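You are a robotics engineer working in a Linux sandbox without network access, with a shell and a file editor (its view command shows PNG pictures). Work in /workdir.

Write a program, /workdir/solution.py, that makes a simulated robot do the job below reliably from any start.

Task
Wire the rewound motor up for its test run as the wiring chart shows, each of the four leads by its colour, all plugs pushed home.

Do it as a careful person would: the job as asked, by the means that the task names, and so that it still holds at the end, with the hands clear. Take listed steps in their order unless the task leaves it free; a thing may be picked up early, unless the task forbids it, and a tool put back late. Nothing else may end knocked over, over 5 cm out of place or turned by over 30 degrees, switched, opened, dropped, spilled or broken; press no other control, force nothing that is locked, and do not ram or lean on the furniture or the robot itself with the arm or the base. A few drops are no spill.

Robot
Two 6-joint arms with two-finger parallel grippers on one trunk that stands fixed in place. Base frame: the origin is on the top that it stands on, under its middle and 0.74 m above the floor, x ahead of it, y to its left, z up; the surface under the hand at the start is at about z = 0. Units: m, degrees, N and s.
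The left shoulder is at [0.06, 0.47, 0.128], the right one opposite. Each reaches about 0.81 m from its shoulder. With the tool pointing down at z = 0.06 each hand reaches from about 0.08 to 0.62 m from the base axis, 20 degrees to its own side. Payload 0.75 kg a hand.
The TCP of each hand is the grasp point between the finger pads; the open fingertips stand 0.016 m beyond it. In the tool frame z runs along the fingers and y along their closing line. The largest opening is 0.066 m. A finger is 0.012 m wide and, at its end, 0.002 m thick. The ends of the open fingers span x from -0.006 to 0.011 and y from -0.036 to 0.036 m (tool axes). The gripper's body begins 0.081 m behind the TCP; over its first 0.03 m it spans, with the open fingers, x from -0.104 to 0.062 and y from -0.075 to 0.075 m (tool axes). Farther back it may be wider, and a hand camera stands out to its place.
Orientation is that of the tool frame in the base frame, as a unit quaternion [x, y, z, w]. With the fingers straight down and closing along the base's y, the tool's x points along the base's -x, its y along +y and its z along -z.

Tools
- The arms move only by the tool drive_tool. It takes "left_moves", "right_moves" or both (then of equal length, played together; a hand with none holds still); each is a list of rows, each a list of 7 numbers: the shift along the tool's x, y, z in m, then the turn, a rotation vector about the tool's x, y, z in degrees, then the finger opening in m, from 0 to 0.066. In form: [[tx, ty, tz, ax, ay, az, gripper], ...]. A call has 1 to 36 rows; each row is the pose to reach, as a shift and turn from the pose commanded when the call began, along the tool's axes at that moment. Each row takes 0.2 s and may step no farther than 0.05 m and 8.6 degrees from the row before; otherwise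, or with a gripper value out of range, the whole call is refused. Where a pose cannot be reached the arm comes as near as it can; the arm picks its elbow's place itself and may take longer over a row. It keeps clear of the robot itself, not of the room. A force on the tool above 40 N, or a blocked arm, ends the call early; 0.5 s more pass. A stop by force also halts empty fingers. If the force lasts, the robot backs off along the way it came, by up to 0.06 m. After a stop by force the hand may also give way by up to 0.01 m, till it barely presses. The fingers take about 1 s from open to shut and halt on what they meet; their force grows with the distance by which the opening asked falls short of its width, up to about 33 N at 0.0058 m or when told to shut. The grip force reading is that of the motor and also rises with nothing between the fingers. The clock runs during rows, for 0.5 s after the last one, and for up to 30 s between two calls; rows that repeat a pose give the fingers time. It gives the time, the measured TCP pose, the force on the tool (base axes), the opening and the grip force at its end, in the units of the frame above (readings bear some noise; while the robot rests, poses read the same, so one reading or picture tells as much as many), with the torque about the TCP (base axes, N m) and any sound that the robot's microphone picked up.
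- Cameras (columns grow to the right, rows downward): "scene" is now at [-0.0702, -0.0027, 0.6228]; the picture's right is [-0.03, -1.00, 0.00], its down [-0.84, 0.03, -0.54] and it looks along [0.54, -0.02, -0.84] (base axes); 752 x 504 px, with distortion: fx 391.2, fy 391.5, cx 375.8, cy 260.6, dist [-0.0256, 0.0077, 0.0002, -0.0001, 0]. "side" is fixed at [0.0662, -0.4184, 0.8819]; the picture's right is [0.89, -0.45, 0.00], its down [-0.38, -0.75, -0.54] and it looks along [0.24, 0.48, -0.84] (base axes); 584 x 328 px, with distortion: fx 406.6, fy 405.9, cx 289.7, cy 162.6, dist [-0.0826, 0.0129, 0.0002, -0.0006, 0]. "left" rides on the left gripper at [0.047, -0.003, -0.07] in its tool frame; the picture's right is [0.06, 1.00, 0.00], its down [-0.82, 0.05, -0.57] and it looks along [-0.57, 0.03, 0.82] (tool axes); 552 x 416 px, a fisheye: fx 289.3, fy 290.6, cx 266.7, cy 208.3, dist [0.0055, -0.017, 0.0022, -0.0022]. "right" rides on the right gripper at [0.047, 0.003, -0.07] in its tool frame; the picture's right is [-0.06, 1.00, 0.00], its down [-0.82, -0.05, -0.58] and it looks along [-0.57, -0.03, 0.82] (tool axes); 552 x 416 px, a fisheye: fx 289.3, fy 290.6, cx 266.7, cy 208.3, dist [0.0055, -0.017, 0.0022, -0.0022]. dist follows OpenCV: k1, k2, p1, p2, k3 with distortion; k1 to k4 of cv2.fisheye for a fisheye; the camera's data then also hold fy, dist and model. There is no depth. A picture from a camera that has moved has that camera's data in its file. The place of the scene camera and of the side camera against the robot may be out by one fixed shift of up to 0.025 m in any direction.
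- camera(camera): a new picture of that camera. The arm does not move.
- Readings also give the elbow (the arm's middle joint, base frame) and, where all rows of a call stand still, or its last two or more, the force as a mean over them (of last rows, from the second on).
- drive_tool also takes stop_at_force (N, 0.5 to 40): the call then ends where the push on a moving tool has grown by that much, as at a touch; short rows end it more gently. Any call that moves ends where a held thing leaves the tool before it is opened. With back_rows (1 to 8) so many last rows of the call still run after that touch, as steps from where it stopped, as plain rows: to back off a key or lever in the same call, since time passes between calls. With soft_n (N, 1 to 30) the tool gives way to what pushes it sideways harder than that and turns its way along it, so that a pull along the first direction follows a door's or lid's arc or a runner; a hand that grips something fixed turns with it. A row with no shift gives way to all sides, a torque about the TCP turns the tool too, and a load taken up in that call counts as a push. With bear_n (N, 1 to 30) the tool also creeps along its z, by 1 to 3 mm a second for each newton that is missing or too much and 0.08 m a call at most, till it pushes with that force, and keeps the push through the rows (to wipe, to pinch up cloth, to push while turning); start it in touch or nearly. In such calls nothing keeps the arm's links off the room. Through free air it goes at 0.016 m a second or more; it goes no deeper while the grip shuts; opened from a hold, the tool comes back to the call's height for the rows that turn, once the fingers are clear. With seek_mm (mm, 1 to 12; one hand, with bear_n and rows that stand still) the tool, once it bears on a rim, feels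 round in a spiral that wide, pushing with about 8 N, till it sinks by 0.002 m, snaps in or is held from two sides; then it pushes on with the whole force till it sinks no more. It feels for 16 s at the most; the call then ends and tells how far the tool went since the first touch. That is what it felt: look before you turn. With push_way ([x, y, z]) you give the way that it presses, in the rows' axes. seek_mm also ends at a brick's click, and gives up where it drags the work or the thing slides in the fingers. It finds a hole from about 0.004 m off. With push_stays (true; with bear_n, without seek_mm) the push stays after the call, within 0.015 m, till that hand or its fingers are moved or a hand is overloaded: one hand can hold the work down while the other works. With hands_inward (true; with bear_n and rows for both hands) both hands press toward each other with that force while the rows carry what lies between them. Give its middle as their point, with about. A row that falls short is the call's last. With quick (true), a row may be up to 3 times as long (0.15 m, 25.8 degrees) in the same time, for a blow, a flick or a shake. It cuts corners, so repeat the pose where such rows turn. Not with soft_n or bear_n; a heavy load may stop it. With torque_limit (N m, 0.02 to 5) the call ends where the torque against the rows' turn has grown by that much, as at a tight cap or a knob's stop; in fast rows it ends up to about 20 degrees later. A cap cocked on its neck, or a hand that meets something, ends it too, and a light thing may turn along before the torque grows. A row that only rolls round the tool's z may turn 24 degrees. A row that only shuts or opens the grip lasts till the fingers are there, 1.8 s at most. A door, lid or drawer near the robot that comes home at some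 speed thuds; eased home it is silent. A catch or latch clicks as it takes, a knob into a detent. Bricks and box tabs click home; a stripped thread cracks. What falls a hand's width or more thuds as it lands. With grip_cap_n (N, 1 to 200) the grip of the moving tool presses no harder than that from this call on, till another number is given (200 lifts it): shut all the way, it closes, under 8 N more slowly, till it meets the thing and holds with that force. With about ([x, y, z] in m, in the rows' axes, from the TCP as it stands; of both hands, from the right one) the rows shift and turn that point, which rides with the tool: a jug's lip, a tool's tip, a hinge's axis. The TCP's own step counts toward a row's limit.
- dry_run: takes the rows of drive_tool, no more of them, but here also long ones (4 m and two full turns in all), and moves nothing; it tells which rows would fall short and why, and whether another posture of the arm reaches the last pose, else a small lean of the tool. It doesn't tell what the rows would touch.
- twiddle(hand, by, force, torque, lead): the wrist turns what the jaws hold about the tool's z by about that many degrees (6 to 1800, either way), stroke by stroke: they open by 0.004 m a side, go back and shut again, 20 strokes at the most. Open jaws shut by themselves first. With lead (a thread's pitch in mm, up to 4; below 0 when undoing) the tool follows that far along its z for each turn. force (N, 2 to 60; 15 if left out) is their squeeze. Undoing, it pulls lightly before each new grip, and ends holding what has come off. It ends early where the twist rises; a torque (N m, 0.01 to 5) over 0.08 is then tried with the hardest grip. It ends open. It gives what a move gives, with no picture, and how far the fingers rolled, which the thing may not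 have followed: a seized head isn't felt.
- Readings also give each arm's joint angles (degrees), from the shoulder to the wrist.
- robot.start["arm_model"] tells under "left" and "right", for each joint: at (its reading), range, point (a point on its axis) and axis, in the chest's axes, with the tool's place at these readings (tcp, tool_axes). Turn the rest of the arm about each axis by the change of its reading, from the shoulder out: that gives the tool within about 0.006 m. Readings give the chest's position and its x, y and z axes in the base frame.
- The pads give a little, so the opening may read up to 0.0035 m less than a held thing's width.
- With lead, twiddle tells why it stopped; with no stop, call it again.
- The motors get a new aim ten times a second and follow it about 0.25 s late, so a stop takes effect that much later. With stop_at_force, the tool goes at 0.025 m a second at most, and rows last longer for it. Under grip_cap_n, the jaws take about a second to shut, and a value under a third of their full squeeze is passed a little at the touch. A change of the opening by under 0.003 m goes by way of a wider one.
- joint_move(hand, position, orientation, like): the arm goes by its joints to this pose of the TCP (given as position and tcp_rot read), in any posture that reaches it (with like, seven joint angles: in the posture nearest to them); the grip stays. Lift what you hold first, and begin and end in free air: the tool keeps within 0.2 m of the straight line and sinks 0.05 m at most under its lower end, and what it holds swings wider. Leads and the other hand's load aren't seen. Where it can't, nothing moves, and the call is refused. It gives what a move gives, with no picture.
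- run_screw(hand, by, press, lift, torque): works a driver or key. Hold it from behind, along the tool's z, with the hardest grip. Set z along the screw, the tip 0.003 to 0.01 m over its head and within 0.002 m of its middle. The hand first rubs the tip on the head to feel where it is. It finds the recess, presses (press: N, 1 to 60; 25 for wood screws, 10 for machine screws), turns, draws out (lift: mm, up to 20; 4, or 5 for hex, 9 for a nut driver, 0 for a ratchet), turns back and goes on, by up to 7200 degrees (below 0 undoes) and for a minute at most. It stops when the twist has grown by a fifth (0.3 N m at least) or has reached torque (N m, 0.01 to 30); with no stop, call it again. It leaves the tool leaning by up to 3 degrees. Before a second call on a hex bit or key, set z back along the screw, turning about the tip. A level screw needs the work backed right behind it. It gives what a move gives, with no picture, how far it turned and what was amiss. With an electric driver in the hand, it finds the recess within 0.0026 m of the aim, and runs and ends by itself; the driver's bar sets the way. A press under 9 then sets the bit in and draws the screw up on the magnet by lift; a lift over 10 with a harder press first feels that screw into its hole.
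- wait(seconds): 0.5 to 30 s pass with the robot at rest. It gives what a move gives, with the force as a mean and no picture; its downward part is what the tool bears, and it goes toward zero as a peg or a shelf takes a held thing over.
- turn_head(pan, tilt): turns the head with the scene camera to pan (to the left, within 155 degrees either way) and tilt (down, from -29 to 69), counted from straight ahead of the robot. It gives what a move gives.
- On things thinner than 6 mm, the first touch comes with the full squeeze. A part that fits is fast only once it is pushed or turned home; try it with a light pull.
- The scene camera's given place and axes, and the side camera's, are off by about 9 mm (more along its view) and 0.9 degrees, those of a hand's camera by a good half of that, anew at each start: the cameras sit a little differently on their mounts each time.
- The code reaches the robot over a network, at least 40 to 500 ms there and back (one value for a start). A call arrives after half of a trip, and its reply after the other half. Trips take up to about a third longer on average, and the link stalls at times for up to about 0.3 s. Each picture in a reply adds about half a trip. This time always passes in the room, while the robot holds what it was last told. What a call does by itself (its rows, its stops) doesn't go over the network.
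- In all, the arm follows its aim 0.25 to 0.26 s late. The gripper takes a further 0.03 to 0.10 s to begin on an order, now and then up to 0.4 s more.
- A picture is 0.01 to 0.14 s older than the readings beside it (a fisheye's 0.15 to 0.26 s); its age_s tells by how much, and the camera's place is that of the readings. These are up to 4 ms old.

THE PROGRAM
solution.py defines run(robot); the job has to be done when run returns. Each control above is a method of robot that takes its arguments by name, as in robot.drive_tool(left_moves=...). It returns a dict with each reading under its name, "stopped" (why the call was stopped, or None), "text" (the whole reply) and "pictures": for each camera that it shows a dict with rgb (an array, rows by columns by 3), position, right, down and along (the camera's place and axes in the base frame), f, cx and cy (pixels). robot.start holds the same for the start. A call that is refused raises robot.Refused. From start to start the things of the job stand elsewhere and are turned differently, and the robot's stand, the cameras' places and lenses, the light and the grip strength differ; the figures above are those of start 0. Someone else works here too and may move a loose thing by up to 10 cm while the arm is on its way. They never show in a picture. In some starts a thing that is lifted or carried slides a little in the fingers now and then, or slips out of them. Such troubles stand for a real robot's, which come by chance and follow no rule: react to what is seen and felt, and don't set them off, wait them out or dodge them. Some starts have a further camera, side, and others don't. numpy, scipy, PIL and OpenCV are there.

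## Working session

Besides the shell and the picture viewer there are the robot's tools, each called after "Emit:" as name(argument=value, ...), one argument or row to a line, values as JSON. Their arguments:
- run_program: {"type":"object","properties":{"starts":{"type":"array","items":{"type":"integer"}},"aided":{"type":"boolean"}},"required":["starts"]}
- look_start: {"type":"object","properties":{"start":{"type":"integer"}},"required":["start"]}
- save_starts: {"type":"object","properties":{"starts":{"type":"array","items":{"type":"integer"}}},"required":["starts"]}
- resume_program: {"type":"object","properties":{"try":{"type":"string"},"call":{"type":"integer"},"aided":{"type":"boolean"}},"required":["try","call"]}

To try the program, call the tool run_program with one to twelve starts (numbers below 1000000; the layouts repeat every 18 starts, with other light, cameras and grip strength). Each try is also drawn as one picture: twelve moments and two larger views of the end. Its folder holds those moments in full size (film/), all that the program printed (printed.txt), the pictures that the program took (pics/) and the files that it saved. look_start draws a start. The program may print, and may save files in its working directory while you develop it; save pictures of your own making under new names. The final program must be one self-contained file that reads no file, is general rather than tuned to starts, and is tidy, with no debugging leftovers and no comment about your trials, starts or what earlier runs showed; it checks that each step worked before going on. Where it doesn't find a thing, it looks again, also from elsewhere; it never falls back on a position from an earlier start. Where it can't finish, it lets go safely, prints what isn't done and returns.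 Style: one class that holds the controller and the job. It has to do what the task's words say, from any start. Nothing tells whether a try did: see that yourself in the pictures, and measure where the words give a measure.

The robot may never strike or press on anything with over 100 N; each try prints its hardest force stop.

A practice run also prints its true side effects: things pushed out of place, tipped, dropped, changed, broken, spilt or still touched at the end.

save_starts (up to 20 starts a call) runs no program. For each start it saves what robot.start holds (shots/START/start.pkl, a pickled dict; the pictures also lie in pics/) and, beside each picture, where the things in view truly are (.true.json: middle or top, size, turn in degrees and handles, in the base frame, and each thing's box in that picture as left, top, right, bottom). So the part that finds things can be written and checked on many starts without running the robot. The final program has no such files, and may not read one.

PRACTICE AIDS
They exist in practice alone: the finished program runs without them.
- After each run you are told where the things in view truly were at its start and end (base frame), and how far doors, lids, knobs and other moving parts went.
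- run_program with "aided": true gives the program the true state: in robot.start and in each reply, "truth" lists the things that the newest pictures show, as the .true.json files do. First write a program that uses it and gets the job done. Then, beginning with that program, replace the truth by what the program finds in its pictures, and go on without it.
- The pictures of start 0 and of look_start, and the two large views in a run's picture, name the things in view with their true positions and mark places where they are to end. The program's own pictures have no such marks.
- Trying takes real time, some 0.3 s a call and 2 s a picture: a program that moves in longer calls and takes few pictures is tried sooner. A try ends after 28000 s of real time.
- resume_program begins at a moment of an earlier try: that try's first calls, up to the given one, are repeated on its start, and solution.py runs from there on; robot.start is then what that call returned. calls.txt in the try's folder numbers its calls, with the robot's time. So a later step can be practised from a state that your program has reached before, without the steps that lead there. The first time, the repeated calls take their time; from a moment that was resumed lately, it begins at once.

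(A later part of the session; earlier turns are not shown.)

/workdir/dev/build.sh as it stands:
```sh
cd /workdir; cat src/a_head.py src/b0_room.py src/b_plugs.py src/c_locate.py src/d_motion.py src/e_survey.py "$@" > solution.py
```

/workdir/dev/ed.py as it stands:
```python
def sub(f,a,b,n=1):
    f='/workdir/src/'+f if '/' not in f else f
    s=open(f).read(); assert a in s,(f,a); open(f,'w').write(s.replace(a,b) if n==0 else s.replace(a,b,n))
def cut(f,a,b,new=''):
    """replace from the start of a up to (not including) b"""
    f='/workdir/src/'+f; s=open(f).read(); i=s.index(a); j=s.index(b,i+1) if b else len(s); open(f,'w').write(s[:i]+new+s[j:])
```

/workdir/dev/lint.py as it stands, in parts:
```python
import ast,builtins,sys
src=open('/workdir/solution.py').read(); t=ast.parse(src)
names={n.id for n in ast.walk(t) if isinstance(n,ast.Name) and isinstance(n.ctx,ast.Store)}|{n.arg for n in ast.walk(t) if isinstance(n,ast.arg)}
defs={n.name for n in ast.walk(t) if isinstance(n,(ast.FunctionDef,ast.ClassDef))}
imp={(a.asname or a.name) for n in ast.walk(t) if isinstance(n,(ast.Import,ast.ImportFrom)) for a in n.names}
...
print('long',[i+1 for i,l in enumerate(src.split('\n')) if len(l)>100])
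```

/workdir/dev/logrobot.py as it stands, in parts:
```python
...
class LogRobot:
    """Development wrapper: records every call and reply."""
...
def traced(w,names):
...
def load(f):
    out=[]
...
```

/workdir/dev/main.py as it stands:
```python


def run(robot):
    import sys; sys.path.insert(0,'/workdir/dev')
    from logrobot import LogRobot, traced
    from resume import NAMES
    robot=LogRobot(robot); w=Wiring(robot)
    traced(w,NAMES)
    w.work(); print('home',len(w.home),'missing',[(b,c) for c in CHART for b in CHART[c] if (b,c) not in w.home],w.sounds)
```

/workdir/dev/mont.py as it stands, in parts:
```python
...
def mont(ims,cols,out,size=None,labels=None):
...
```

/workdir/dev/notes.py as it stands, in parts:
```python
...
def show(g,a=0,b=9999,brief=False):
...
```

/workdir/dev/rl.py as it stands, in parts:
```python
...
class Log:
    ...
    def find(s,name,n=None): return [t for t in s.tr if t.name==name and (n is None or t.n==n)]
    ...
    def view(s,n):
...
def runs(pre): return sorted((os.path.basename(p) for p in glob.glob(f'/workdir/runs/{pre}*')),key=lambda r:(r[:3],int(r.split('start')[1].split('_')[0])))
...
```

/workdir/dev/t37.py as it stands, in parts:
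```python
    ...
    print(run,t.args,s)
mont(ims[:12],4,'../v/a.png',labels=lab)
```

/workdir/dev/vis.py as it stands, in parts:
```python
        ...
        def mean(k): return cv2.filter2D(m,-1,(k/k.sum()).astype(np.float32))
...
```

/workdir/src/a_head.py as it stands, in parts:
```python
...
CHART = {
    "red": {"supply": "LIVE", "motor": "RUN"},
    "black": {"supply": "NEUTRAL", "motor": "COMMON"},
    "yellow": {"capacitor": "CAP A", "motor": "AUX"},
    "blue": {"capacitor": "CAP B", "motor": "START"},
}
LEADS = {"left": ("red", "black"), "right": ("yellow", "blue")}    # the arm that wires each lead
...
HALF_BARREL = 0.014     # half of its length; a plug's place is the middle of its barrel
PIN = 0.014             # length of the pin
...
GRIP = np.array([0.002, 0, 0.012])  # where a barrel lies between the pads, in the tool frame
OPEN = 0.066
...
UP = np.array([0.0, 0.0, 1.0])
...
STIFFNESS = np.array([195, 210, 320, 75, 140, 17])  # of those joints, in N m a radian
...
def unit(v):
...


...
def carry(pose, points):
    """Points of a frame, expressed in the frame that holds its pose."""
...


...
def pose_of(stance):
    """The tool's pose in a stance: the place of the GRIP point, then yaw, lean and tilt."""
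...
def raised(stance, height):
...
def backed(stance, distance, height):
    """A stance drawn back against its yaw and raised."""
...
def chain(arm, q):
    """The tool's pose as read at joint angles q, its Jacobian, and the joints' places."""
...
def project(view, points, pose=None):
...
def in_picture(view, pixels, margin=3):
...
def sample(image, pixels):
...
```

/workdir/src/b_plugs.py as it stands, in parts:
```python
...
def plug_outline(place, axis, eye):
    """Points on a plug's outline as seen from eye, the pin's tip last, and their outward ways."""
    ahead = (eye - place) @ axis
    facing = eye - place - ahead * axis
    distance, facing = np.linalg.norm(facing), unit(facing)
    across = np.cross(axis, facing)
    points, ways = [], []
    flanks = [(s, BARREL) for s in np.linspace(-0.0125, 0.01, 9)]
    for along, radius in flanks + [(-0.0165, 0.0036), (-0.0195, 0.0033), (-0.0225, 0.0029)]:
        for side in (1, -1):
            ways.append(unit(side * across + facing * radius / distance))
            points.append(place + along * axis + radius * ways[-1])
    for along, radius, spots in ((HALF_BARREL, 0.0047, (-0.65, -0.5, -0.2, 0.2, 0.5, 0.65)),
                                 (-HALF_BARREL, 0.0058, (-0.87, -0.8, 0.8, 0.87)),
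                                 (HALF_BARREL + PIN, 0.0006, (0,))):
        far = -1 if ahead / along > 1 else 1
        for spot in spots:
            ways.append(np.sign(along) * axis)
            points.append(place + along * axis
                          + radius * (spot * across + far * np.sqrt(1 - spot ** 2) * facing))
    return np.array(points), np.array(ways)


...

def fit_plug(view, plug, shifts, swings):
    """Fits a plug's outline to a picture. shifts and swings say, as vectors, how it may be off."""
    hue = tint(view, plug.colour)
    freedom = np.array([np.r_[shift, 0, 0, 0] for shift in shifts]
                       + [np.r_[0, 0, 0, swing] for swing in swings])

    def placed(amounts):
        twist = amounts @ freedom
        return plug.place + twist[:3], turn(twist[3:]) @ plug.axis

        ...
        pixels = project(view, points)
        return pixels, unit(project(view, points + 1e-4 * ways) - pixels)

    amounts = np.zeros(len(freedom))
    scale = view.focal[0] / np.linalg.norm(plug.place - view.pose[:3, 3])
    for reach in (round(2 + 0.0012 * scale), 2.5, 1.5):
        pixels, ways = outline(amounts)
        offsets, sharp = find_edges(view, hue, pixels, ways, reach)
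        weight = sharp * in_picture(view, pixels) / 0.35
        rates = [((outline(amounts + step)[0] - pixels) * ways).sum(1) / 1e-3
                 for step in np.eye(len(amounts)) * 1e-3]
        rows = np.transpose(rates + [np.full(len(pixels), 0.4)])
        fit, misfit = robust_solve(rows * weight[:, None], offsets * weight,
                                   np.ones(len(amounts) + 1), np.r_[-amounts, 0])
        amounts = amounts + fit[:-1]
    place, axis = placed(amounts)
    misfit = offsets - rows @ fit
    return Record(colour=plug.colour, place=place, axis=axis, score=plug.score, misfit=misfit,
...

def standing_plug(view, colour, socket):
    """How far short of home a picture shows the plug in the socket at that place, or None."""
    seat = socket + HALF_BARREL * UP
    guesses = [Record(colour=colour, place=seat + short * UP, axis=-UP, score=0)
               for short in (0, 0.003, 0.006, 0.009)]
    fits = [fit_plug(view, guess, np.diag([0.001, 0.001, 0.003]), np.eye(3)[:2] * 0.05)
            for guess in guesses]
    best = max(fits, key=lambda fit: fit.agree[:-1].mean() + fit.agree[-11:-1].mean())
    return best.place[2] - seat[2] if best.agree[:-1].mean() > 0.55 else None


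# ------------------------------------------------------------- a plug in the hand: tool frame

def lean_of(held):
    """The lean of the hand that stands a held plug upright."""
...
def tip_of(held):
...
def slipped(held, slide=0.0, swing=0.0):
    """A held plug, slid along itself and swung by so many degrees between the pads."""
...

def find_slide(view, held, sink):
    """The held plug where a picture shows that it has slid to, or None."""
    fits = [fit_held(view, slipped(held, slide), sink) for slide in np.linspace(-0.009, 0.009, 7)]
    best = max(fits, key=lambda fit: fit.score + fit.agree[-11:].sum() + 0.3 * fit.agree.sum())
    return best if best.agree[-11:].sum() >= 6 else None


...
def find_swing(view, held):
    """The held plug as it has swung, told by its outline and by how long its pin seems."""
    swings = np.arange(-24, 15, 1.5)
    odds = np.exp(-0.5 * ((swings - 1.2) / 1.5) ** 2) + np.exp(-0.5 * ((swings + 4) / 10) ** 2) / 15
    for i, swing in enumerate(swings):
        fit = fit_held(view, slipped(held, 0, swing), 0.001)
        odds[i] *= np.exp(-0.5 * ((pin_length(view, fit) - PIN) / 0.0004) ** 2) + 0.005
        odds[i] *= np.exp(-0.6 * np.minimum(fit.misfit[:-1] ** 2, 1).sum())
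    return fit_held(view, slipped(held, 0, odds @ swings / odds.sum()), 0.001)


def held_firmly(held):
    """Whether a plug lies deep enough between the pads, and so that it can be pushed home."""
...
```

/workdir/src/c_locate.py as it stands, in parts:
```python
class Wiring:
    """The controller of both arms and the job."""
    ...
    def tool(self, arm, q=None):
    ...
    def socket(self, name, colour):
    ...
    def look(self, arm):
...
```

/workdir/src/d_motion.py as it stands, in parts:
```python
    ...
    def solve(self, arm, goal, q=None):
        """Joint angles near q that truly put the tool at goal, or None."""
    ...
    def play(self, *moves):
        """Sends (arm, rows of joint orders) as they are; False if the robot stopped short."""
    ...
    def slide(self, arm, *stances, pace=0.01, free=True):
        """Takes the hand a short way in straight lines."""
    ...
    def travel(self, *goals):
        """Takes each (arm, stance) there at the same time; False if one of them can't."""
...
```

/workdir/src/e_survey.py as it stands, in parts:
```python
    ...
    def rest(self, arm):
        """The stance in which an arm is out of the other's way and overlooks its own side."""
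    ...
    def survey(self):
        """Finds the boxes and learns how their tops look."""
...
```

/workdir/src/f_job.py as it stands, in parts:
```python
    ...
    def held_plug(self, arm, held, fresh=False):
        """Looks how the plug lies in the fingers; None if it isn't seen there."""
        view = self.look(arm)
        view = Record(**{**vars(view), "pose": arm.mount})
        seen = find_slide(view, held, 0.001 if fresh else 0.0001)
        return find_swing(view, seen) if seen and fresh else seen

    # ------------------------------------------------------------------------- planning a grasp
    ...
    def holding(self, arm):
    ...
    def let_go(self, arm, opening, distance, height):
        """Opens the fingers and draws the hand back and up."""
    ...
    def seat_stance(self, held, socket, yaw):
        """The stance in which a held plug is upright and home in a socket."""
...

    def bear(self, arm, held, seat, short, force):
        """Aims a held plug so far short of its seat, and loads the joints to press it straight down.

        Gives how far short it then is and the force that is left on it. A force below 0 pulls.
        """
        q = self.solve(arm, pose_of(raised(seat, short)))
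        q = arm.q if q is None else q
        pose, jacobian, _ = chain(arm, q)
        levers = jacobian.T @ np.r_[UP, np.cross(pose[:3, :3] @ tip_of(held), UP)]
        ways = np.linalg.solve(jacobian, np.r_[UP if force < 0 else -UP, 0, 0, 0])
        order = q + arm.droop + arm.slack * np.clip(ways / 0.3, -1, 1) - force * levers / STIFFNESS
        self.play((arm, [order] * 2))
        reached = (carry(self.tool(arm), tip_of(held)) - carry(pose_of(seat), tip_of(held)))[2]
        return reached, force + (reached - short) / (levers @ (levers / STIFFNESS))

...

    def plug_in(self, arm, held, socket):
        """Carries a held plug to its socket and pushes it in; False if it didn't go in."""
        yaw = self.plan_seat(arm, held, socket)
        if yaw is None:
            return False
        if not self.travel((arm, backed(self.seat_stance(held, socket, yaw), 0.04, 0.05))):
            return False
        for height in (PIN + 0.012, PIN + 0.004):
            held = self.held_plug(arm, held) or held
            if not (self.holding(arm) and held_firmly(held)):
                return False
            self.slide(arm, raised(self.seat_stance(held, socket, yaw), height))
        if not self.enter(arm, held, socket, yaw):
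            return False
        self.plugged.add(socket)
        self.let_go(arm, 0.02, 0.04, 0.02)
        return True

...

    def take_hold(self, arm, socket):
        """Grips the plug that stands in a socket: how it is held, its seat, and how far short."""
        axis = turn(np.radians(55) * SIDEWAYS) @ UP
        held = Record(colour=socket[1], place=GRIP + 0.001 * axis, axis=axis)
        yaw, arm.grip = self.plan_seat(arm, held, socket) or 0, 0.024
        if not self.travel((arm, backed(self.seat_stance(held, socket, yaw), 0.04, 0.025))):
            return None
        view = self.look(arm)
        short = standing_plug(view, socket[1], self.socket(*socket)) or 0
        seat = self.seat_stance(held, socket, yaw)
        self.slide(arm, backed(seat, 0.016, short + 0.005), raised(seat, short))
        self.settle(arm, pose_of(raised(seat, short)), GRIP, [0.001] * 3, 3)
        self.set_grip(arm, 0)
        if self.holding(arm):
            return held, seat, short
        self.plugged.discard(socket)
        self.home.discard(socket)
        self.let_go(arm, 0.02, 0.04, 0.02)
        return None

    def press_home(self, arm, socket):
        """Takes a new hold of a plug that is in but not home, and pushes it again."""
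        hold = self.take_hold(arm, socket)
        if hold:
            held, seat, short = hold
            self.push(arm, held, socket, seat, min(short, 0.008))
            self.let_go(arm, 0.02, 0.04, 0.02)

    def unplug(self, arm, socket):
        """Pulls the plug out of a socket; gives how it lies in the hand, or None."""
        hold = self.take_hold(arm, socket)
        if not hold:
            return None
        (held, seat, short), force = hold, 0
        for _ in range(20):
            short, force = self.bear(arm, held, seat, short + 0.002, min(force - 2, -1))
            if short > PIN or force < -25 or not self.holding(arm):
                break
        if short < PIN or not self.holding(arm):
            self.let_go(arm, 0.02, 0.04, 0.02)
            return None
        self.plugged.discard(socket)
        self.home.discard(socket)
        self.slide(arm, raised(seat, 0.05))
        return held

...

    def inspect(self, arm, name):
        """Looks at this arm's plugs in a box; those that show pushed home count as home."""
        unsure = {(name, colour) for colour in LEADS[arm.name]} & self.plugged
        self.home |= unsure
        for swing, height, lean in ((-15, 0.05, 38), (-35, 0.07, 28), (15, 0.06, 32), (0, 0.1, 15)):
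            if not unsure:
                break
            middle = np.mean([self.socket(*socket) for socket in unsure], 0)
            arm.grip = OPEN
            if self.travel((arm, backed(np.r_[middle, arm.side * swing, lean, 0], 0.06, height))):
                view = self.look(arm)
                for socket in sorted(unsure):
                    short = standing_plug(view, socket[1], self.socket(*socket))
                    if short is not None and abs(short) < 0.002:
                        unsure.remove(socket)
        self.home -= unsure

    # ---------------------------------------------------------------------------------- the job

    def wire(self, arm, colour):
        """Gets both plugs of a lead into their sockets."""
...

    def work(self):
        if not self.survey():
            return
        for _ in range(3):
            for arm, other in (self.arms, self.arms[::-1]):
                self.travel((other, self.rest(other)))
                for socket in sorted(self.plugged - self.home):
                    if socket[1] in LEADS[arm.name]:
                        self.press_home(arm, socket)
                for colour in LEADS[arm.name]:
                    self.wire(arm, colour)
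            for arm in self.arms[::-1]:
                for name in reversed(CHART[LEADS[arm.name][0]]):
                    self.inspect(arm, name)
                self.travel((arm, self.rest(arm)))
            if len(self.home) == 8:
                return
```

View /workdir/v/a.png

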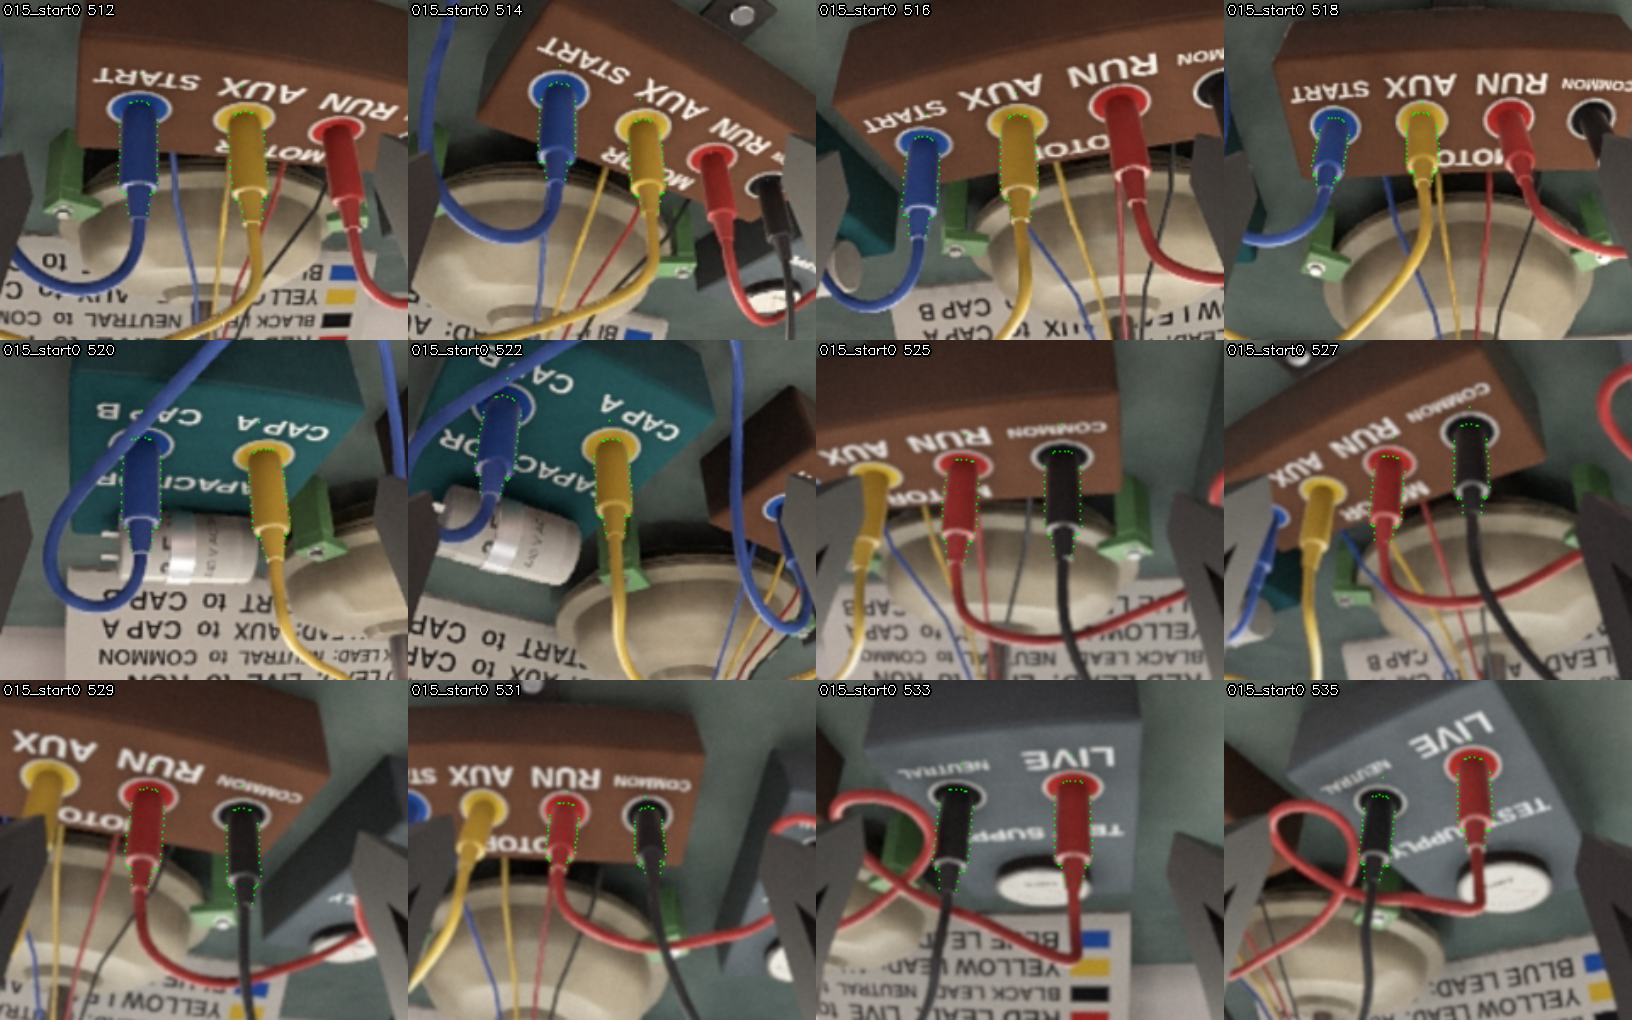

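```bash
cd /workdir/dev; python3 - <<'E'
from ed import *
B='b_plugs.py'
sub(B,'''def fit_plug(view, plug, shifts, swings):
''','''def fit_plug(view, plug, shifts, swings, nose=True):
''')
sub(B,'''        weight = sharp * in_picture(view, pixels) / 0.35
''','''        sharp[-7:] *= nose
        weight = sharp * in_picture(view, pixels) / 0.35
''')
sub(B,'''    """Points on a plug's outline as seen from eye, the pin's tip last, and their outward ways."""
''','''    """Points on a plug's outline as seen from eye, and their outward ways.

    The last eleven are four on its shoulder, six on its nose and the tip of its pin.
    """
''')
sub(B,'''((HALF_BARREL, 0.0047, (-0.65, -0.5, -0.2, 0.2, 0.5, 0.65)),
                                 (-HALF_BARREL, 0.0058, (-0.87, -0.8, 0.8, 0.87)),
''','''((-HALF_BARREL, 0.0058, (-0.87, -0.8, 0.8, 0.87)),
                                 (HALF_BARREL, 0.0047, (-0.65, -0.5, -0.2, 0.2, 0.5, 0.65)),
''')
cut(B,'def standing_plug(','# ------------------------------------------------------------- a plug in the hand','''def standing_plug(view, colour, socket):
    """How far short of home a picture shows the plug in the socket at that place, or None."""
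    seat = socket + HALF_BARREL * UP
    guesses = [Record(colour=colour, place=seat + short * UP, axis=-UP, score=-100 * short)
               for short in (0, 0.003, 0.006, 0.009)]
    fits = [fit_plug(view, guess, np.diag([0.0005, 0.0005, 0.002]), np.eye(3)[:2] * 0.02, False)
            for guess in guesses]
    best = max(fits, key=lambda fit: fit.score + fit.agree.sum() + fit.agree[-11:].sum())
    return best.place[2] - seat[2] if best.agree[:-7].mean() > 0.55 else None


''')
sub(B,'''return best if best.agree[-11:].sum() >= 6 else None''','''return best if best.agree[-11:].sum() >= least else None''')
sub(B,'''def find_slide(view, held, sink):
    """The held plug where a picture shows that it has slid to, or None."""''','''def find_slide(view, held, sink, least):
    """The held plug where it has slid to; None if too few points of its ends show."""''')
sub(B,"0, swing), 0.001)","0, swing), 0.0005)"); sub(B,"odds.sum()), 0.001)","odds.sum()), 0.0003)")
F='f_job.py'
sub(F,'''        seen = find_slide(view, held, 0.001 if fresh else 0.0001)
        return find_swing(view, seen) if seen and fresh else seen
''','''        if not fresh:
            return find_slide(view, held, 0.0001, 6)
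        seen = find_slide(view, held, 0.0004, 4)
        return seen and find_swing(view, seen)
''')
cut(F,'    def bear(','    def plug_in(','''    def bear(self, arm, held, stance, force, way=-1):
        """Moves a held plug a step down (or up), with the joints loaded to press it straight down.

        Gives how far its tip is then off that stance, and the force that is left on it.
        """
        q = self.solve(arm, pose_of(stance))
        q = arm.q if q is None else q
        pose, jacobian, _ = chain(arm, q)
        levers = jacobian.T @ np.r_[UP, np.cross(pose[:3, :3] @ tip_of(held), UP)]
        ways = np.clip(np.linalg.solve(jacobian, np.r_[way * UP, 0, 0, 0]) / 0.3, -1, 1)
        self.play((arm, [q + arm.droop + arm.slack * ways - force * levers / STIFFNESS] * 2))
        miss = carry(self.tool(arm), tip_of(held)) - carry(pose_of(stance), tip_of(held))
        return miss, force + miss[2] / (levers @ (levers / STIFFNESS))

    def push(self, arm, held, socket, seat, short):
        """Presses a held plug down from so far short of its seat till it snaps home or sticks.

        False if it stays on the rim.
        """
        heard, force = self.sounds.count("snap"), 0
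        aim = raised(seat, short)
        for _ in range(35):
            step = 0.6 if short > PIN else 1.5
            miss, force = self.bear(arm, held, aim, force + step)
            short = aim[2] + miss[2] - seat[2]
            if short > PIN - 0.001:
                aim[:2] -= 0.7 * (aim[:2] + miss[:2] - seat[:2])
            aim[2] += miss[2] - 0.0007
            if self.sounds.count("snap") > heard:
                self.bear(arm, held, aim, max(force + 3, 9))
                self.home.add(socket)
                break
            limit = 7.5 if short > PIN - 0.004 else 18
            if force > limit or short < -0.005 or not self.holding(arm):
                break
        if socket not in self.home and short > PIN - 0.004:
            return False
        self.bear(arm, held, aim, 1)
        return True

    def enter(self, arm, held, socket, yaw):
        """Feels for the hole with a held plug, which may be swung more than it seems to be."""
        flat = np.clip(0.2 * (lean_of(held) - 58), -1, 2)   # a flat view makes the pin seem farther
        for swing in (0, -4, 4, 0, -8, 8):
            guess = slipped(held, 0, swing + flat)
            seat = self.seat_stance(guess, socket, yaw)
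            self.slide(arm, raised(seat, PIN + 0.007))
            if not self.holding(arm):
                return False
            if self.push(arm, guess, socket, seat, PIN + 0.005):
                return True
            self.slide(arm, raised(seat, PIN + 0.012), free=False)
        return False

''')
sub(F,"for height in (PIN + 0.012, PIN + 0.004):\n","for height in (PIN + 0.012, None):\n")
cut(F,'        for height in (PIN + 0.012, None)','        self.plugged.add(socket)','''        held = self.held_plug(arm, held) or held
        self.slide(arm, raised(self.seat_stance(held, socket, yaw), PIN + 0.014))
        held = self.held_plug(arm, held) or held
        if not (held_firmly(held) and self.enter(arm, held, socket, yaw)):
            return False
''')
cut(F,'        (held, seat, short), force = hold, 0','        if short < PIN or not','''        (held, seat, short), force = hold, 0
        for _ in range(20):
            miss, force = self.bear(arm, held, raised(seat, short + 0.002), force - 1.5, way=1)
            short += 0.002 + miss[2]
            if short > PIN or force < -25 or not self.holding(arm):
                break
''')
sub(F,"if short is not None and abs(short) < 0.002:","if short is not None and short < 0.002:")
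E
cd ..; sh dev/build.sh src/f_job.py dev/main.py; cd dev; python3 lint.py; cat > t38.py <<'E'
from rl import *
A=[];B=[];C=[]
for run in runs(sys.argv[1]):
  g=Log(run); s=''
  for t in g.find('inspect')[:4]:
    s+=' ||'
    for l in [l for l in g.find('look') if t.n0<l.n<=t.n]:
        w,arm,v=g.view(l.n); s+=' |'
        for c in LEADS[arm.name]:
            p=w.socket(t.args[1],c); r=standing_plug(v,c,p); s+=f" {'-' if r is None else round(r*1e3)}"; A.append(r); B.append(standing_plug(v,c,p-.004*UP))
  print(s)
  for l in g.find('look'):
      if len(l.out.marks)>6 and l.out.pose[2,3]<.17:
        w,arm,v=g.view(l.n)
        for c in CHART:
            for b in CHART[c]:
                p=w.socket(b,c)
                if (b,c) not in w.plugged and np.linalg.norm(p-v.pose[:3,3])<.19 and np.linalg.norm(p-carry(w.tool(arm),GRIP))>.07: C.append(standing_plug(v,c,p))
for X in (A,B,C): print(len(X),'none',sum(x is None for x in X),'home',sum(x is not None and x<.002 for x in X))
E
python3 t38.py 015
```

```text
undefined set() set() unused {'tip'}
long [522, 576, 586, 622, 982, 986, 1004, 1021, 1031, 1032, 1084, 1423, 1501]
 || | -3 -2 | 0 0 | 0 -3 | 7 0 || | -3 -1 | 0 0 || | 0 0 | 0 4 | 0 5 | 11 -2 || | 0 0 | 0 3 | -3 0 | 1 0
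 || | 0 -2 | - 1 | 1 1 | 4 1 || | 2 0 | 0 4 || | 0 -2 | 0 6 | 3 -3 | 9 -1 || | 0 -3 | 0 3 | -3 7 | 0 2
 || | 0 0 | 3 0 | 3 1 || | 0 -1 | 3 3 || | 0 0 | 0 -3 | - 0 || | 0 -3 | 0 2
 || | 0 -3 | 0 1 | -1 3 | - 1 || | 0 0 | 0 -3 | 1 - || | -3 0 | - 0 | - 1 | - - || | -1 0 | 3 4 | - 0 | - -3
106 none 10 home 75
106 none 12 home 56
112 none 112 home 0
```

```bash
cd /workdir/dev; cat > t39.py <<'E'
from rl import *
V=[]
for run in runs(sys.argv[1]):
  g=Log(run)
  for t in g.find('take_hold')[:5]:
    for l in [l for l in g.find('look') if t.n0<l.n<=t.n]:
        w,arm,v=g.view(l.n); del v.fingers; V.append((v,t.args[1][1],w.socket(*t.args[1]),'hold'))
  for t in g.find('inspect')[:4]:
    for l in [l for l in g.find('look') if t.n0<l.n<=t.n][:1]:
        w,arm,v=g.view(l.n); del v.fingers
        for c in LEADS[arm.name]: V.append((v,c,w.socket(t.args[1],c),'insp'))
pickle.dump(V,open('../v/stand.pkl','wb'))
ims=[]
for v,c,p,k in sorted(V,key=lambda x:x[3])[:30]:
    across=unit(np.cross(UP,p-v.pose[:3,3])); pts=p+np.arange(.046,-.006,-.0002)[:,None,None]*UP+np.arange(-.011,.011,.0002)[:,None]*across
    im=sample(v.rgb,project(v,pts))[...,::-1].astype(np.uint8).copy(); im[90,:8]=im[230,:8]=im[40,:8]=(0,255,0); ims.append(im)
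mont(ims,15,'../v/a.png')
E
python3 t39.py 015
```

```text
(no output)
```

View /workdir/v/a.png

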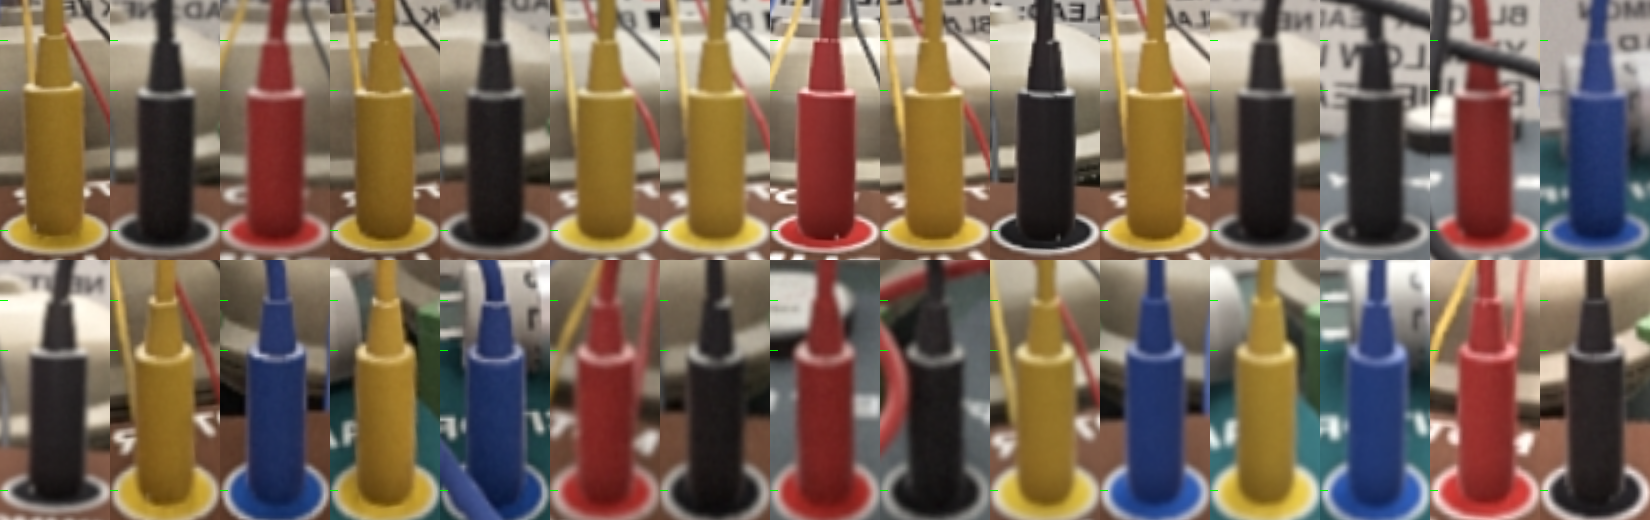

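```bash
cd /workdir/dev; python3 - <<'E'
from ed import *
B='b_plugs.py'
sub(B,", nose=True):","):"); sub(B,"        sharp[-7:] *= nose\n","")
cut(B,'def standing_plug(','# ------------------------------------------------------------- a plug in the hand','''def standing_plug(view, colour, socket):
    """How far short of home a picture shows the plug in the socket at that place, or None."""
    facing = unit((view.pose[:3, 3] - socket) * [1, 1, 0])
    across = np.cross(UP, facing)
    guess = Record(colour=colour, place=socket + (HALF_BARREL + 0.001) * UP, axis=-UP, score=0)
    plug = fit_plug(view, guess, [0.001 * across], [0.02 * facing])
    if plug.agree[:-11].mean() < 0.5:
        return None
    heights = np.arange(0.014, 0.042, 0.0002)
    line = plug.place - (socket[2] + heights - plug.place[2])[:, None, None] * plug.axis
    sides = line + 0.0039 * facing + [[0.0045], [-0.0045]] * across
    strips = np.log(sample(view.rgb, project(view, sides)) + 25)
    unlike = np.linalg.norm(strips - np.median(strips[:55], 0), axis=-1)
    shoulder = heights[np.argmax(np.cumsum(0.3 - np.minimum(unlike, 0.7).mean(1)))]
    return shoulder - 2 * HALF_BARREL + 0.0005 if shoulder > 0.025 else None


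''')
E
cd ..; sh dev/build.sh src/f_job.py dev/main.py; cd dev; python3 t38.py 015; python3 - <<'E'
from rl import *
V=pickle.load(open('../v/stand.pkl','rb'))
for d in (0,.004,.008): print([(lambda r: r and round(float(r)*1e3,1))(standing_plug(v,c,p-d*UP)) for v,c,p,k in V if k=='hold'])
E
```

```text
 || | 0 0 | 0 1 | 0 0 | 0 1 || | 0 0 | 0 1 || | 0 -1 | 0 0 | 0 -1 | 1 1 || | 0 0 | 0 -1 | 0 -2 | 1 -
 || | 0 0 | 0 1 | 0 0 | 0 1 || | 0 - | 0 - || | 0 0 | 0 1 | 1 1 | 1 1 || | 0 0 | 0 0 | 0 0 | 0 1
 || | 0 0 | 0 1 | 1 1 || | 0 0 | 0 1 || | -1 0 | 0 0 | 1 1 || | 0 0 | 0 0
 || | -1 0 | -1 0 | -1 0 | -1 1 || | 0 -1 | 0 0 | 1 1 || | -1 -1 | -1 0 | 0 0 | -1 0 || | 0 0 | - 0 | - 0 | -1 1
106 none 5 home 101
106 none 7 home 3
112 none 112 home 0
[0.5, -0.9, -0.7, -0.3, -0.7, -0.7, -0.5, -0.5, -0.5, -0.5, -0.5, -0.9, -0.9, -0.7, -0.9, -0.9]
[4.5, 3.1, 3.3, 3.5, 3.1, 3.3, 3.5, 3.5, 3.5, 3.5, 3.5, 3.1, 3.1, 3.3, 3.1, 3.1]
[8.5, 7.1, 7.3, 7.5, 7.1, None, None, 7.3, 7.5, 7.5, 7.5, 7.1, 7.1, 7.1, 6.5, 7.1]
```

```bash
cd /workdir/dev; python3 - <<'E'
from ed import *
F='f_job.py'
sub('b_plugs.py',"HALF_BARREL + 0.0005 if","HALF_BARREL + 0.0008 if")
cut(F,'    def press_home(','    def unplug(','''    def press_home(self, arm, socket):
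        """Takes a new hold of a plug that may not be home, and pushes it again."""
        hold = self.take_hold(arm, socket)
        if hold:
            held, seat, short = hold
            self.push(arm, held, socket, seat, min(short, 0.008))
            if short < 0.002:
                self.home.add(socket)
            self.let_go(arm, 0.02, 0.04, 0.02)

''')
cut(F,'    def inspect(','    # ---------------------------------------------------------------------------------- the job','''    def inspect(self, arm, name):
        """Looks at this arm's plugs in a box, and presses those that don't show to be home."""
        unsure = {(name, colour) for colour in LEADS[arm.name]} & self.plugged
        self.home -= unsure
        for swing, height, lean in ((-15, 0.05, 38), (-35, 0.07, 28), (15, 0.06, 32), (0, 0.1, 15)):
            if not unsure:
                break
            middle = np.mean([self.socket(*socket) for socket in unsure], 0)
            arm.grip = OPEN
            if self.travel((arm, backed(np.r_[middle, arm.side * swing, lean, 0], 0.06, height))):
                view = self.look(arm)
                for socket in unsure:
                    short = standing_plug(view, socket[1], self.socket(*socket))
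                    if short is not None and short < 0.002:
                        self.home.add(socket)
                unsure -= self.home
        for socket in sorted(unsure):
            self.press_home(arm, socket)

''')
cut(F,'    def work(',None,'''    def stand_back(self, arm):
        self.travel((arm, self.rest(arm)))

    def work(self):
        """Wires all leads and inspects them, going over the job again while anything is amiss."""
        left, right = self.arms
        for _ in range(3 if self.survey() else 0):
            for arm, other in ((left, right), (right, left)):
                self.stand_back(other)
                for colour in LEADS[arm.name]:
                    self.wire(arm, colour)
            pops = self.sounds.count("pop")
            for arm, name in ((right, "capacitor"), (left, "supply")):
                self.inspect(arm, "motor")
                self.inspect(arm, name)
                self.stand_back(arm)
            if len(self.home) == 2 * len(CHART) and self.sounds.count("pop") == pops:
                print("All four leads are wired as the chart shows, and all plugs are home.")
                return
        for arm in self.arms:
            self.stand_back(arm)
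        for colour, sockets in CHART.items():
            for box, name in sockets.items():
                if (box, colour) not in self.home:
                    print(f"Not done: the {colour} lead is not home in {name} on the {box}.")
''')
E
cat > main.py <<'E'


def run(robot):
    import sys,os; sys.path.insert(0,'/workdir/dev')
    from logrobot import LogRobot, traced
    from resume import NAMES
    robot=LogRobot(robot); w=Wiring(robot)
    traced(w,NAMES)
    if int(os.getcwd().split('start')[1].split('_')[0])>=900000:
        done=set(); s=w.search
        def search(arm,socket):
            if socket[0]=='motor' and socket not in done: done.add(socket); return None
            return s(arm,socket)
        w.search=search
    w.work(); print(w.sounds)
E
cd ..; sh dev/build.sh src/f_job.py dev/main.py; python3 dev/lint.py; python3 -c "print([(n,n%18) for n in (900000,900002,900004,38,39,43,44,45,47)])"
```

```text
undefined set() set() unused {'tip'}
long [522, 576, 586, 622, 987, 991, 1009, 1026, 1036, 1037, 1089, 1430]
[(900000, 0), (900002, 2), (900004, 4), (38, 2), (39, 3), (43, 7), (44, 8), (45, 9), (47, 11)]
```

Emit:
run_program(
  starts=[900002,900004,39,43,45,47],
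  aided=true,
)

```text
start 900002: the program ran to its end; ended at 795 s after 578 calls; force stops 0; side effects: none; picture: runs/016_start900002/film.png
truly, at the start (base frame, m): red test lead middle [0.229, 0.306, 0.006]; red test plug middle [0.13, 0.262, 0.006], turned -56.0 degrees; red test plug middle [0.154, 0.227, 0.006], turned -56.0 degrees; black test lead middle [0.336, 0.262, 0.003]; black test plug middle [0.239, 0.297, 0.006], turned -111.0 degrees; black test plug middle [0.225, 0.257, 0.006], turned -111.0 degrees; yellow test lead middle [0.371, -0.295, 0.003]; yellow test plug middle [0.263, -0.296, 0.006], turned -78.0 degrees; yellow test plug middle [0.272, -0.338, 0.006], turned -78.0 degrees; blue test lead middle [0.202, -0.086, 0.008]; blue test plug middle [0.122, -0.14, 0.006], turned -55.0 degrees; blue test plug middle [0.146, -0.174, 0.006], turned -55.0 degrees; wiring chart middle [0.609, -0.007, 0.133], turned -89.0 degrees
truly, at the end (base frame, m): red test lead middle [0.267, 0.155, 0.064]; red test plug middle [0.272, 0.048, 0.052], turned -142.0 degrees; red test plug middle [0.285, 0.211, 0.052], turned -49.0 degrees; black test lead middle [0.253, 0.124, 0.061]; black test plug middle [0.285, 0.169, 0.052], turned -54.0 degrees; black test plug middle [0.272, 0.084, 0.052], turned -55.0 degrees; yellow test lead middle [0.322, -0.052, 0.116]; yellow test plug middle [0.283, -0.109, 0.052], turned -84.0 degrees; yellow test plug middle [0.272, 0.012, 0.052], turned -31.0 degrees; blue test lead middle [0.274, -0.087, 0.086]; blue test plug middle [0.283, -0.151, 0.052], turned -74.0 degrees; blue test plug middle [0.272, -0.024, 0.052], turned -92.0 degrees; knurled lock nut middle [0.315, 0.581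, 0.007], turned -87.0 degrees; black shaft collar middle [0.315, 0.65, 0.01], turned -90.0 degrees; insulator peg board middle [0.23, 0.658, 0.012], turned -90.0 degrees; slot insulator middle [0.231, 0.726, 0.028], turned 0.0 degrees
All four leads are wired as the chart shows, and all plugs are home.
snappopsnapsnapsnappopsnapsnapsnappopsnapsnapsnappopsnapsnap

start 900004: the program ran to its end; ended at 1618 s after 1030 calls; force stops 0; side effects: none; picture: runs/016_start900004/film.png
truly, at the start (base frame, m): red test lead middle [0.28, 0.311, 0.004]; red test plug middle [0.172, 0.323, 0.006], turned -88.0 degrees; red test plug middle [0.175, 0.282, 0.006], turned -85.0 degrees; black test lead middle [0.347, 0.36, 0.003]; black test plug middle [0.259, 0.432, 0.006], turned -122.0 degrees; black test plug middle [0.255, 0.397, 0.006], turned -127.0 degrees; yellow test lead middle [0.303, -0.319, 0.003]; yellow test plug middle [0.195, -0.33, 0.006], turned -73.0 degrees; yellow test plug middle [0.207, -0.37, 0.006], turned -73.0 degrees; blue test lead middle [0.171, -0.158, 0.003]; blue test plug middle [0.098, -0.096, 0.006], turned -70.0 degrees; blue test plug middle [0.112, -0.135, 0.006], turned -70.0 degrees; wiring chart middle [0.571, -0.007, 0.133], turned -90.0 degrees
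truly, at the end (base frame, m): red test lead middle [0.261, 0.127, 0.101]; red test plug middle [0.235, 0.211, 0.052], turned -89.0 degrees; red test plug middle [0.222, 0.048, 0.052], turned -37.0 degrees; black test lead middle [0.279, 0.118, 0.114]; black test plug middle [0.222, 0.084, 0.052], turned -125.0 degrees; black test plug middle [0.235, 0.169, 0.052], turned -102.0 degrees; yellow test lead middle [0.271, -0.053, 0.113]; yellow test plug middle [0.233, -0.109, 0.052], turned -87.0 degrees; yellow test plug middle [0.222, 0.012, 0.052], turned -12.0 degrees; blue test lead middle [0.235, -0.232, 0.038]; blue test plug middle [0.233, -0.151, 0.052], turned -76.0 degrees; blue test plug middle [0.143, -0.25, 0.006], turned -38.0 degrees; insulator peg board middle [0.18, 0.658, 0.012], turned -90.0 degrees
Not done: the blue lead is not home in START on the motor.
snappopsnapsnapsnappopsnapsnapsnappopsnapsnapsnappopsnap

start 39: the program ran to its end; ended at 657 s after 464 calls; force stops 0; side effects: none; picture: runs/016_start39/film.png
truly, at the start (base frame, m): red test lead middle [0.469, 0.285, 0.003]; red test plug middle [0.361, 0.294, 0.006], turned -83.0 degrees; red test plug middle [0.366, 0.252, 0.006], turned -83.0 degrees; black test lead middle [0.384, 0.354, 0.003]; black test plug middle [0.29, 0.407, 0.006], turned -108.0 degrees; black test plug middle [0.277, 0.368, 0.006], turned -108.0 degrees; yellow test lead middle [0.243, -0.226, 0.003]; yellow test plug middle [0.135, -0.214, 0.006], turned -55.0 degrees; yellow test plug middle [0.159, -0.249, 0.006], turned -55.0 degrees; blue test lead middle [0.211, -0.144, 0.003]; blue test plug middle [0.131, -0.091, 0.006], turned -68.0 degrees; blue test plug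 middle [0.146, -0.13, 0.006], turned -68.0 degrees; wiring chart middle [0.612, -0.001, 0.133], turned -92.0 degrees; slot insulator middle [0.231, 0.556, 0.028], turned 0.0 degrees
truly, at the end (base frame, m): red test lead middle [0.335, 0.126, 0.088]; red test plug middle [0.285, 0.211, 0.052], turned -88.0 degrees; red test plug middle [0.272, 0.048, 0.052], turned -29.0 degrees; black test lead middle [0.32, 0.137, 0.126]; black test plug middle [0.285, 0.169, 0.052], turned -96.0 degrees; black test plug middle [0.272, 0.084, 0.052], turned -113.0 degrees; yellow test lead middle [0.301, -0.047, 0.136]; yellow test plug middle [0.283, -0.109, 0.052], turned -79.0 degrees; yellow test plug middle [0.272, 0.012, 0.052], turned -45.0 degrees; blue test lead middle [0.263, -0.11, 0.064]; blue test plug middle [0.283, -0.151, 0.052], turned -84.0 degrees; blue test plug middle [0.272, -0.024, 0.052], turned -73.0 degrees; slot insulator middle [0.231, 0.556, 0.028], turned 0.0 degrees; slot insulator middle [0.231, 0.59, 0.028], turned 0.0 degrees; knurled lock nut middle [0.315, 0.58, 0.007], turned -90.0 degrees; slot insulator middle [0.231, 0.624, 0.028], turned 0.0 degrees
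All four leads are wired as the chart shows, and all plugs are home.
snappopsnapsnapsnapsnapsnapsnapsnapsnap

start 43: the program ran to its end; ended at 795 s after 487 calls; force stops 0; side effects: none; picture: runs/016_start43/film.png
truly, at the start (base frame, m): red test lead middle [0.224, 0.237, 0.004]; red test plug middle [0.156, 0.228, 0.006], turned -118.0 degrees; red test plug middle [0.136, 0.191, 0.006], turned -118.0 degrees; black test lead middle [0.314, 0.31, 0.003]; black test plug middle [0.208, 0.288, 0.006], turned -67.0 degrees; black test plug middle [0.225, 0.249, 0.006], turned -67.0 degrees; yellow test lead middle [0.438, -0.281, 0.003]; yellow test plug middle [0.341, -0.331, 0.006], turned -52.0 degrees; yellow test plug middle [0.367, -0.364, 0.006], turned -52.0 degrees; blue test lead middle [0.382, -0.225, 0.003]; blue test plug middle [0.286, -0.227, 0.006], turned -56.0 degrees; blue test plug middle [0.309, -0.262, 0.006], turned -56.0 degrees; wiring chart middle [0.613, -0.027, 0.133], turned -90.0 degrees
truly, at the end (base frame, m): red test lead middle [0.283, 0.148, 0.073]; red test plug middle [0.285, 0.211, 0.052], turned -95.0 degrees; red test plug middle [0.272, 0.048, 0.052], turned -79.0 degrees; black test lead middle [0.323, 0.13, 0.125]; black test plug middle [0.285, 0.169, 0.052], turned -89.0 degrees; black test plug middle [0.272, 0.084, 0.052], turned -17.0 degrees; yellow test lead middle [0.316, -0.045, 0.127]; yellow test plug middle [0.283, -0.109, 0.052], turned -80.0 degrees; yellow test plug middle [0.272, 0.012, 0.052], turned -15.0 degrees; blue test lead middle [0.293, -0.087, 0.114]; blue test plug middle [0.272, -0.024, 0.052], turned -161.0 degrees; blue test plug middle [0.283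, -0.151, 0.052], turned -83.0 degrees; slot insulator middle [0.231, 0.556, 0.028], turned 0.0 degrees; slot insulator middle [0.231, 0.59, 0.028], turned 0.0 degrees; knurled lock nut middle [0.315, 0.58, 0.007], turned -90.0 degrees; slot insulator middle [0.231, 0.624, 0.028], turned 0.0 degrees
All four leads are wired as the chart shows, and all plugs are home.
snapsnapsnapsnapsnapsnapsnapsnap

start 45: the program ran to its end; ended at 881 s after 634 calls; force stops 0; side effects: none; picture: runs/016_start45/film.png
truly, at the start (base frame, m): red test lead middle [0.425, 0.264, 0.003]; red test plug middle [0.324, 0.302, 0.006], turned -99.0 degrees; red test plug middle [0.317, 0.261, 0.006], turned -99.0 degrees; black test lead middle [0.276, 0.327, 0.003]; black test plug middle [0.185, 0.359, 0.006], turned -118.0 degrees; black test plug middle [0.165, 0.322, 0.006], turned -118.0 degrees; yellow test lead middle [0.459, -0.4, 0.003]; yellow test plug middle [0.384, -0.322, 0.006], turned -125.0 degrees; yellow test plug middle [0.36, -0.356, 0.006], turned -125.0 degrees; blue test lead middle [0.289, -0.201, 0.003]; blue test plug middle [0.179, -0.19, 0.006], turned -72.0 degrees; blue test plug middle [0.192, -0.23, 0.006], turned -72.0 degrees; wiring chart middle [0.609, 0.036, 0.133], turned -90.0 degrees
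truly, at the end (base frame, m): red test lead middle [0.315, 0.126, 0.099]; red test plug middle [0.272, 0.048, 0.052], turned 36.0 degrees; red test plug middle [0.285, 0.211, 0.052], turned -72.0 degrees; black test lead middle [0.284, 0.117, 0.148]; black test plug middle [0.272, 0.084, 0.052], turned -107.0 degrees; black test plug middle [0.285, 0.169, 0.052], turned -100.0 degrees; yellow test lead middle [0.323, -0.044, 0.115]; yellow test plug middle [0.283, -0.109, 0.052], turned -84.0 degrees; yellow test plug middle [0.272, 0.012, 0.052], turned -11.0 degrees; blue test lead middle [0.263, -0.119, 0.064]; blue test plug middle [0.283, -0.151, 0.052], turned -80.0 degrees; blue test plug middle [0.272, -0.024, 0.052], turned -74.0 degrees
All four leads are wired as the chart shows, and all plugs are home.
snappopsnapsnapsnapsnapsnapsnapsnapsnap

start 47: the program ran to its end; ended at 578 s after 454 calls; force stops 0; side effects: none; picture: runs/016_start47/film.png
truly, at the start (base frame, m): red test lead middle [0.232, 0.129, 0.003]; red test plug middle [0.166, 0.1, 0.006], turned -101.0 degrees; red test plug middle [0.158, 0.059, 0.006], turned -101.0 degrees; black test lead middle [0.283, 0.3, 0.003]; black test plug middle [0.176, 0.287, 0.006], turned -72.0 degrees; black test plug middle [0.188, 0.247, 0.006], turned -72.0 degrees; yellow test lead middle [0.484, -0.398, 0.003]; yellow test plug middle [0.376, -0.391, 0.006], turned -82.0 degrees; yellow test plug middle [0.382, -0.433, 0.006], turned -82.0 degrees; blue test lead middle [0.237, -0.334, 0.003]; blue test plug middle [0.147, -0.274, 0.006], turned -112.0 degrees; blue test plug middle [0.131, -0.313, 0.006], turned -112.0 degrees; wiring chart middle [0.611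, 0.046, 0.133], turned -88.0 degrees
truly, at the end (base frame, m): red test lead middle [0.266, 0.055, 0.07]; red test plug middle [0.285, 0.111, 0.052], turned -98.0 degrees; red test plug middle [0.272, -0.052, 0.052], turned -93.0 degrees; black test lead middle [0.307, 0.024, 0.142]; black test plug middle [0.272, -0.016, 0.052], turned -170.0 degrees; black test plug middle [0.285, 0.069, 0.052], turned -98.0 degrees; yellow test lead middle [0.322, -0.144, 0.114]; yellow test plug middle [0.283, -0.209, 0.052], turned -74.0 degrees; yellow test plug middle [0.272, -0.088, 0.052], turned -22.0 degrees; blue test lead middle [0.301, -0.188, 0.137]; blue test plug middle [0.283, -0.251, 0.052], turned -93.0 degrees; blue test plug middle [0.272, -0.124, 0.052], turned -22.0 degrees; knurled lock nut middle [0.315, 0.48, 0.007], turned -90.0 degrees; black shaft collar middle [0.315, 0.55, 0.01], turned -90.0 degrees; insulator peg board middle [0.23, 0.558, 0.012], turned -90.0 degrees; green index plate middle [0.32, 0.63, 0.005], turned -90.0 degrees
All four leads are wired as the chart shows, and all plugs are home.
snapsnapsnapsnapsnapsnapsnapsnap
```

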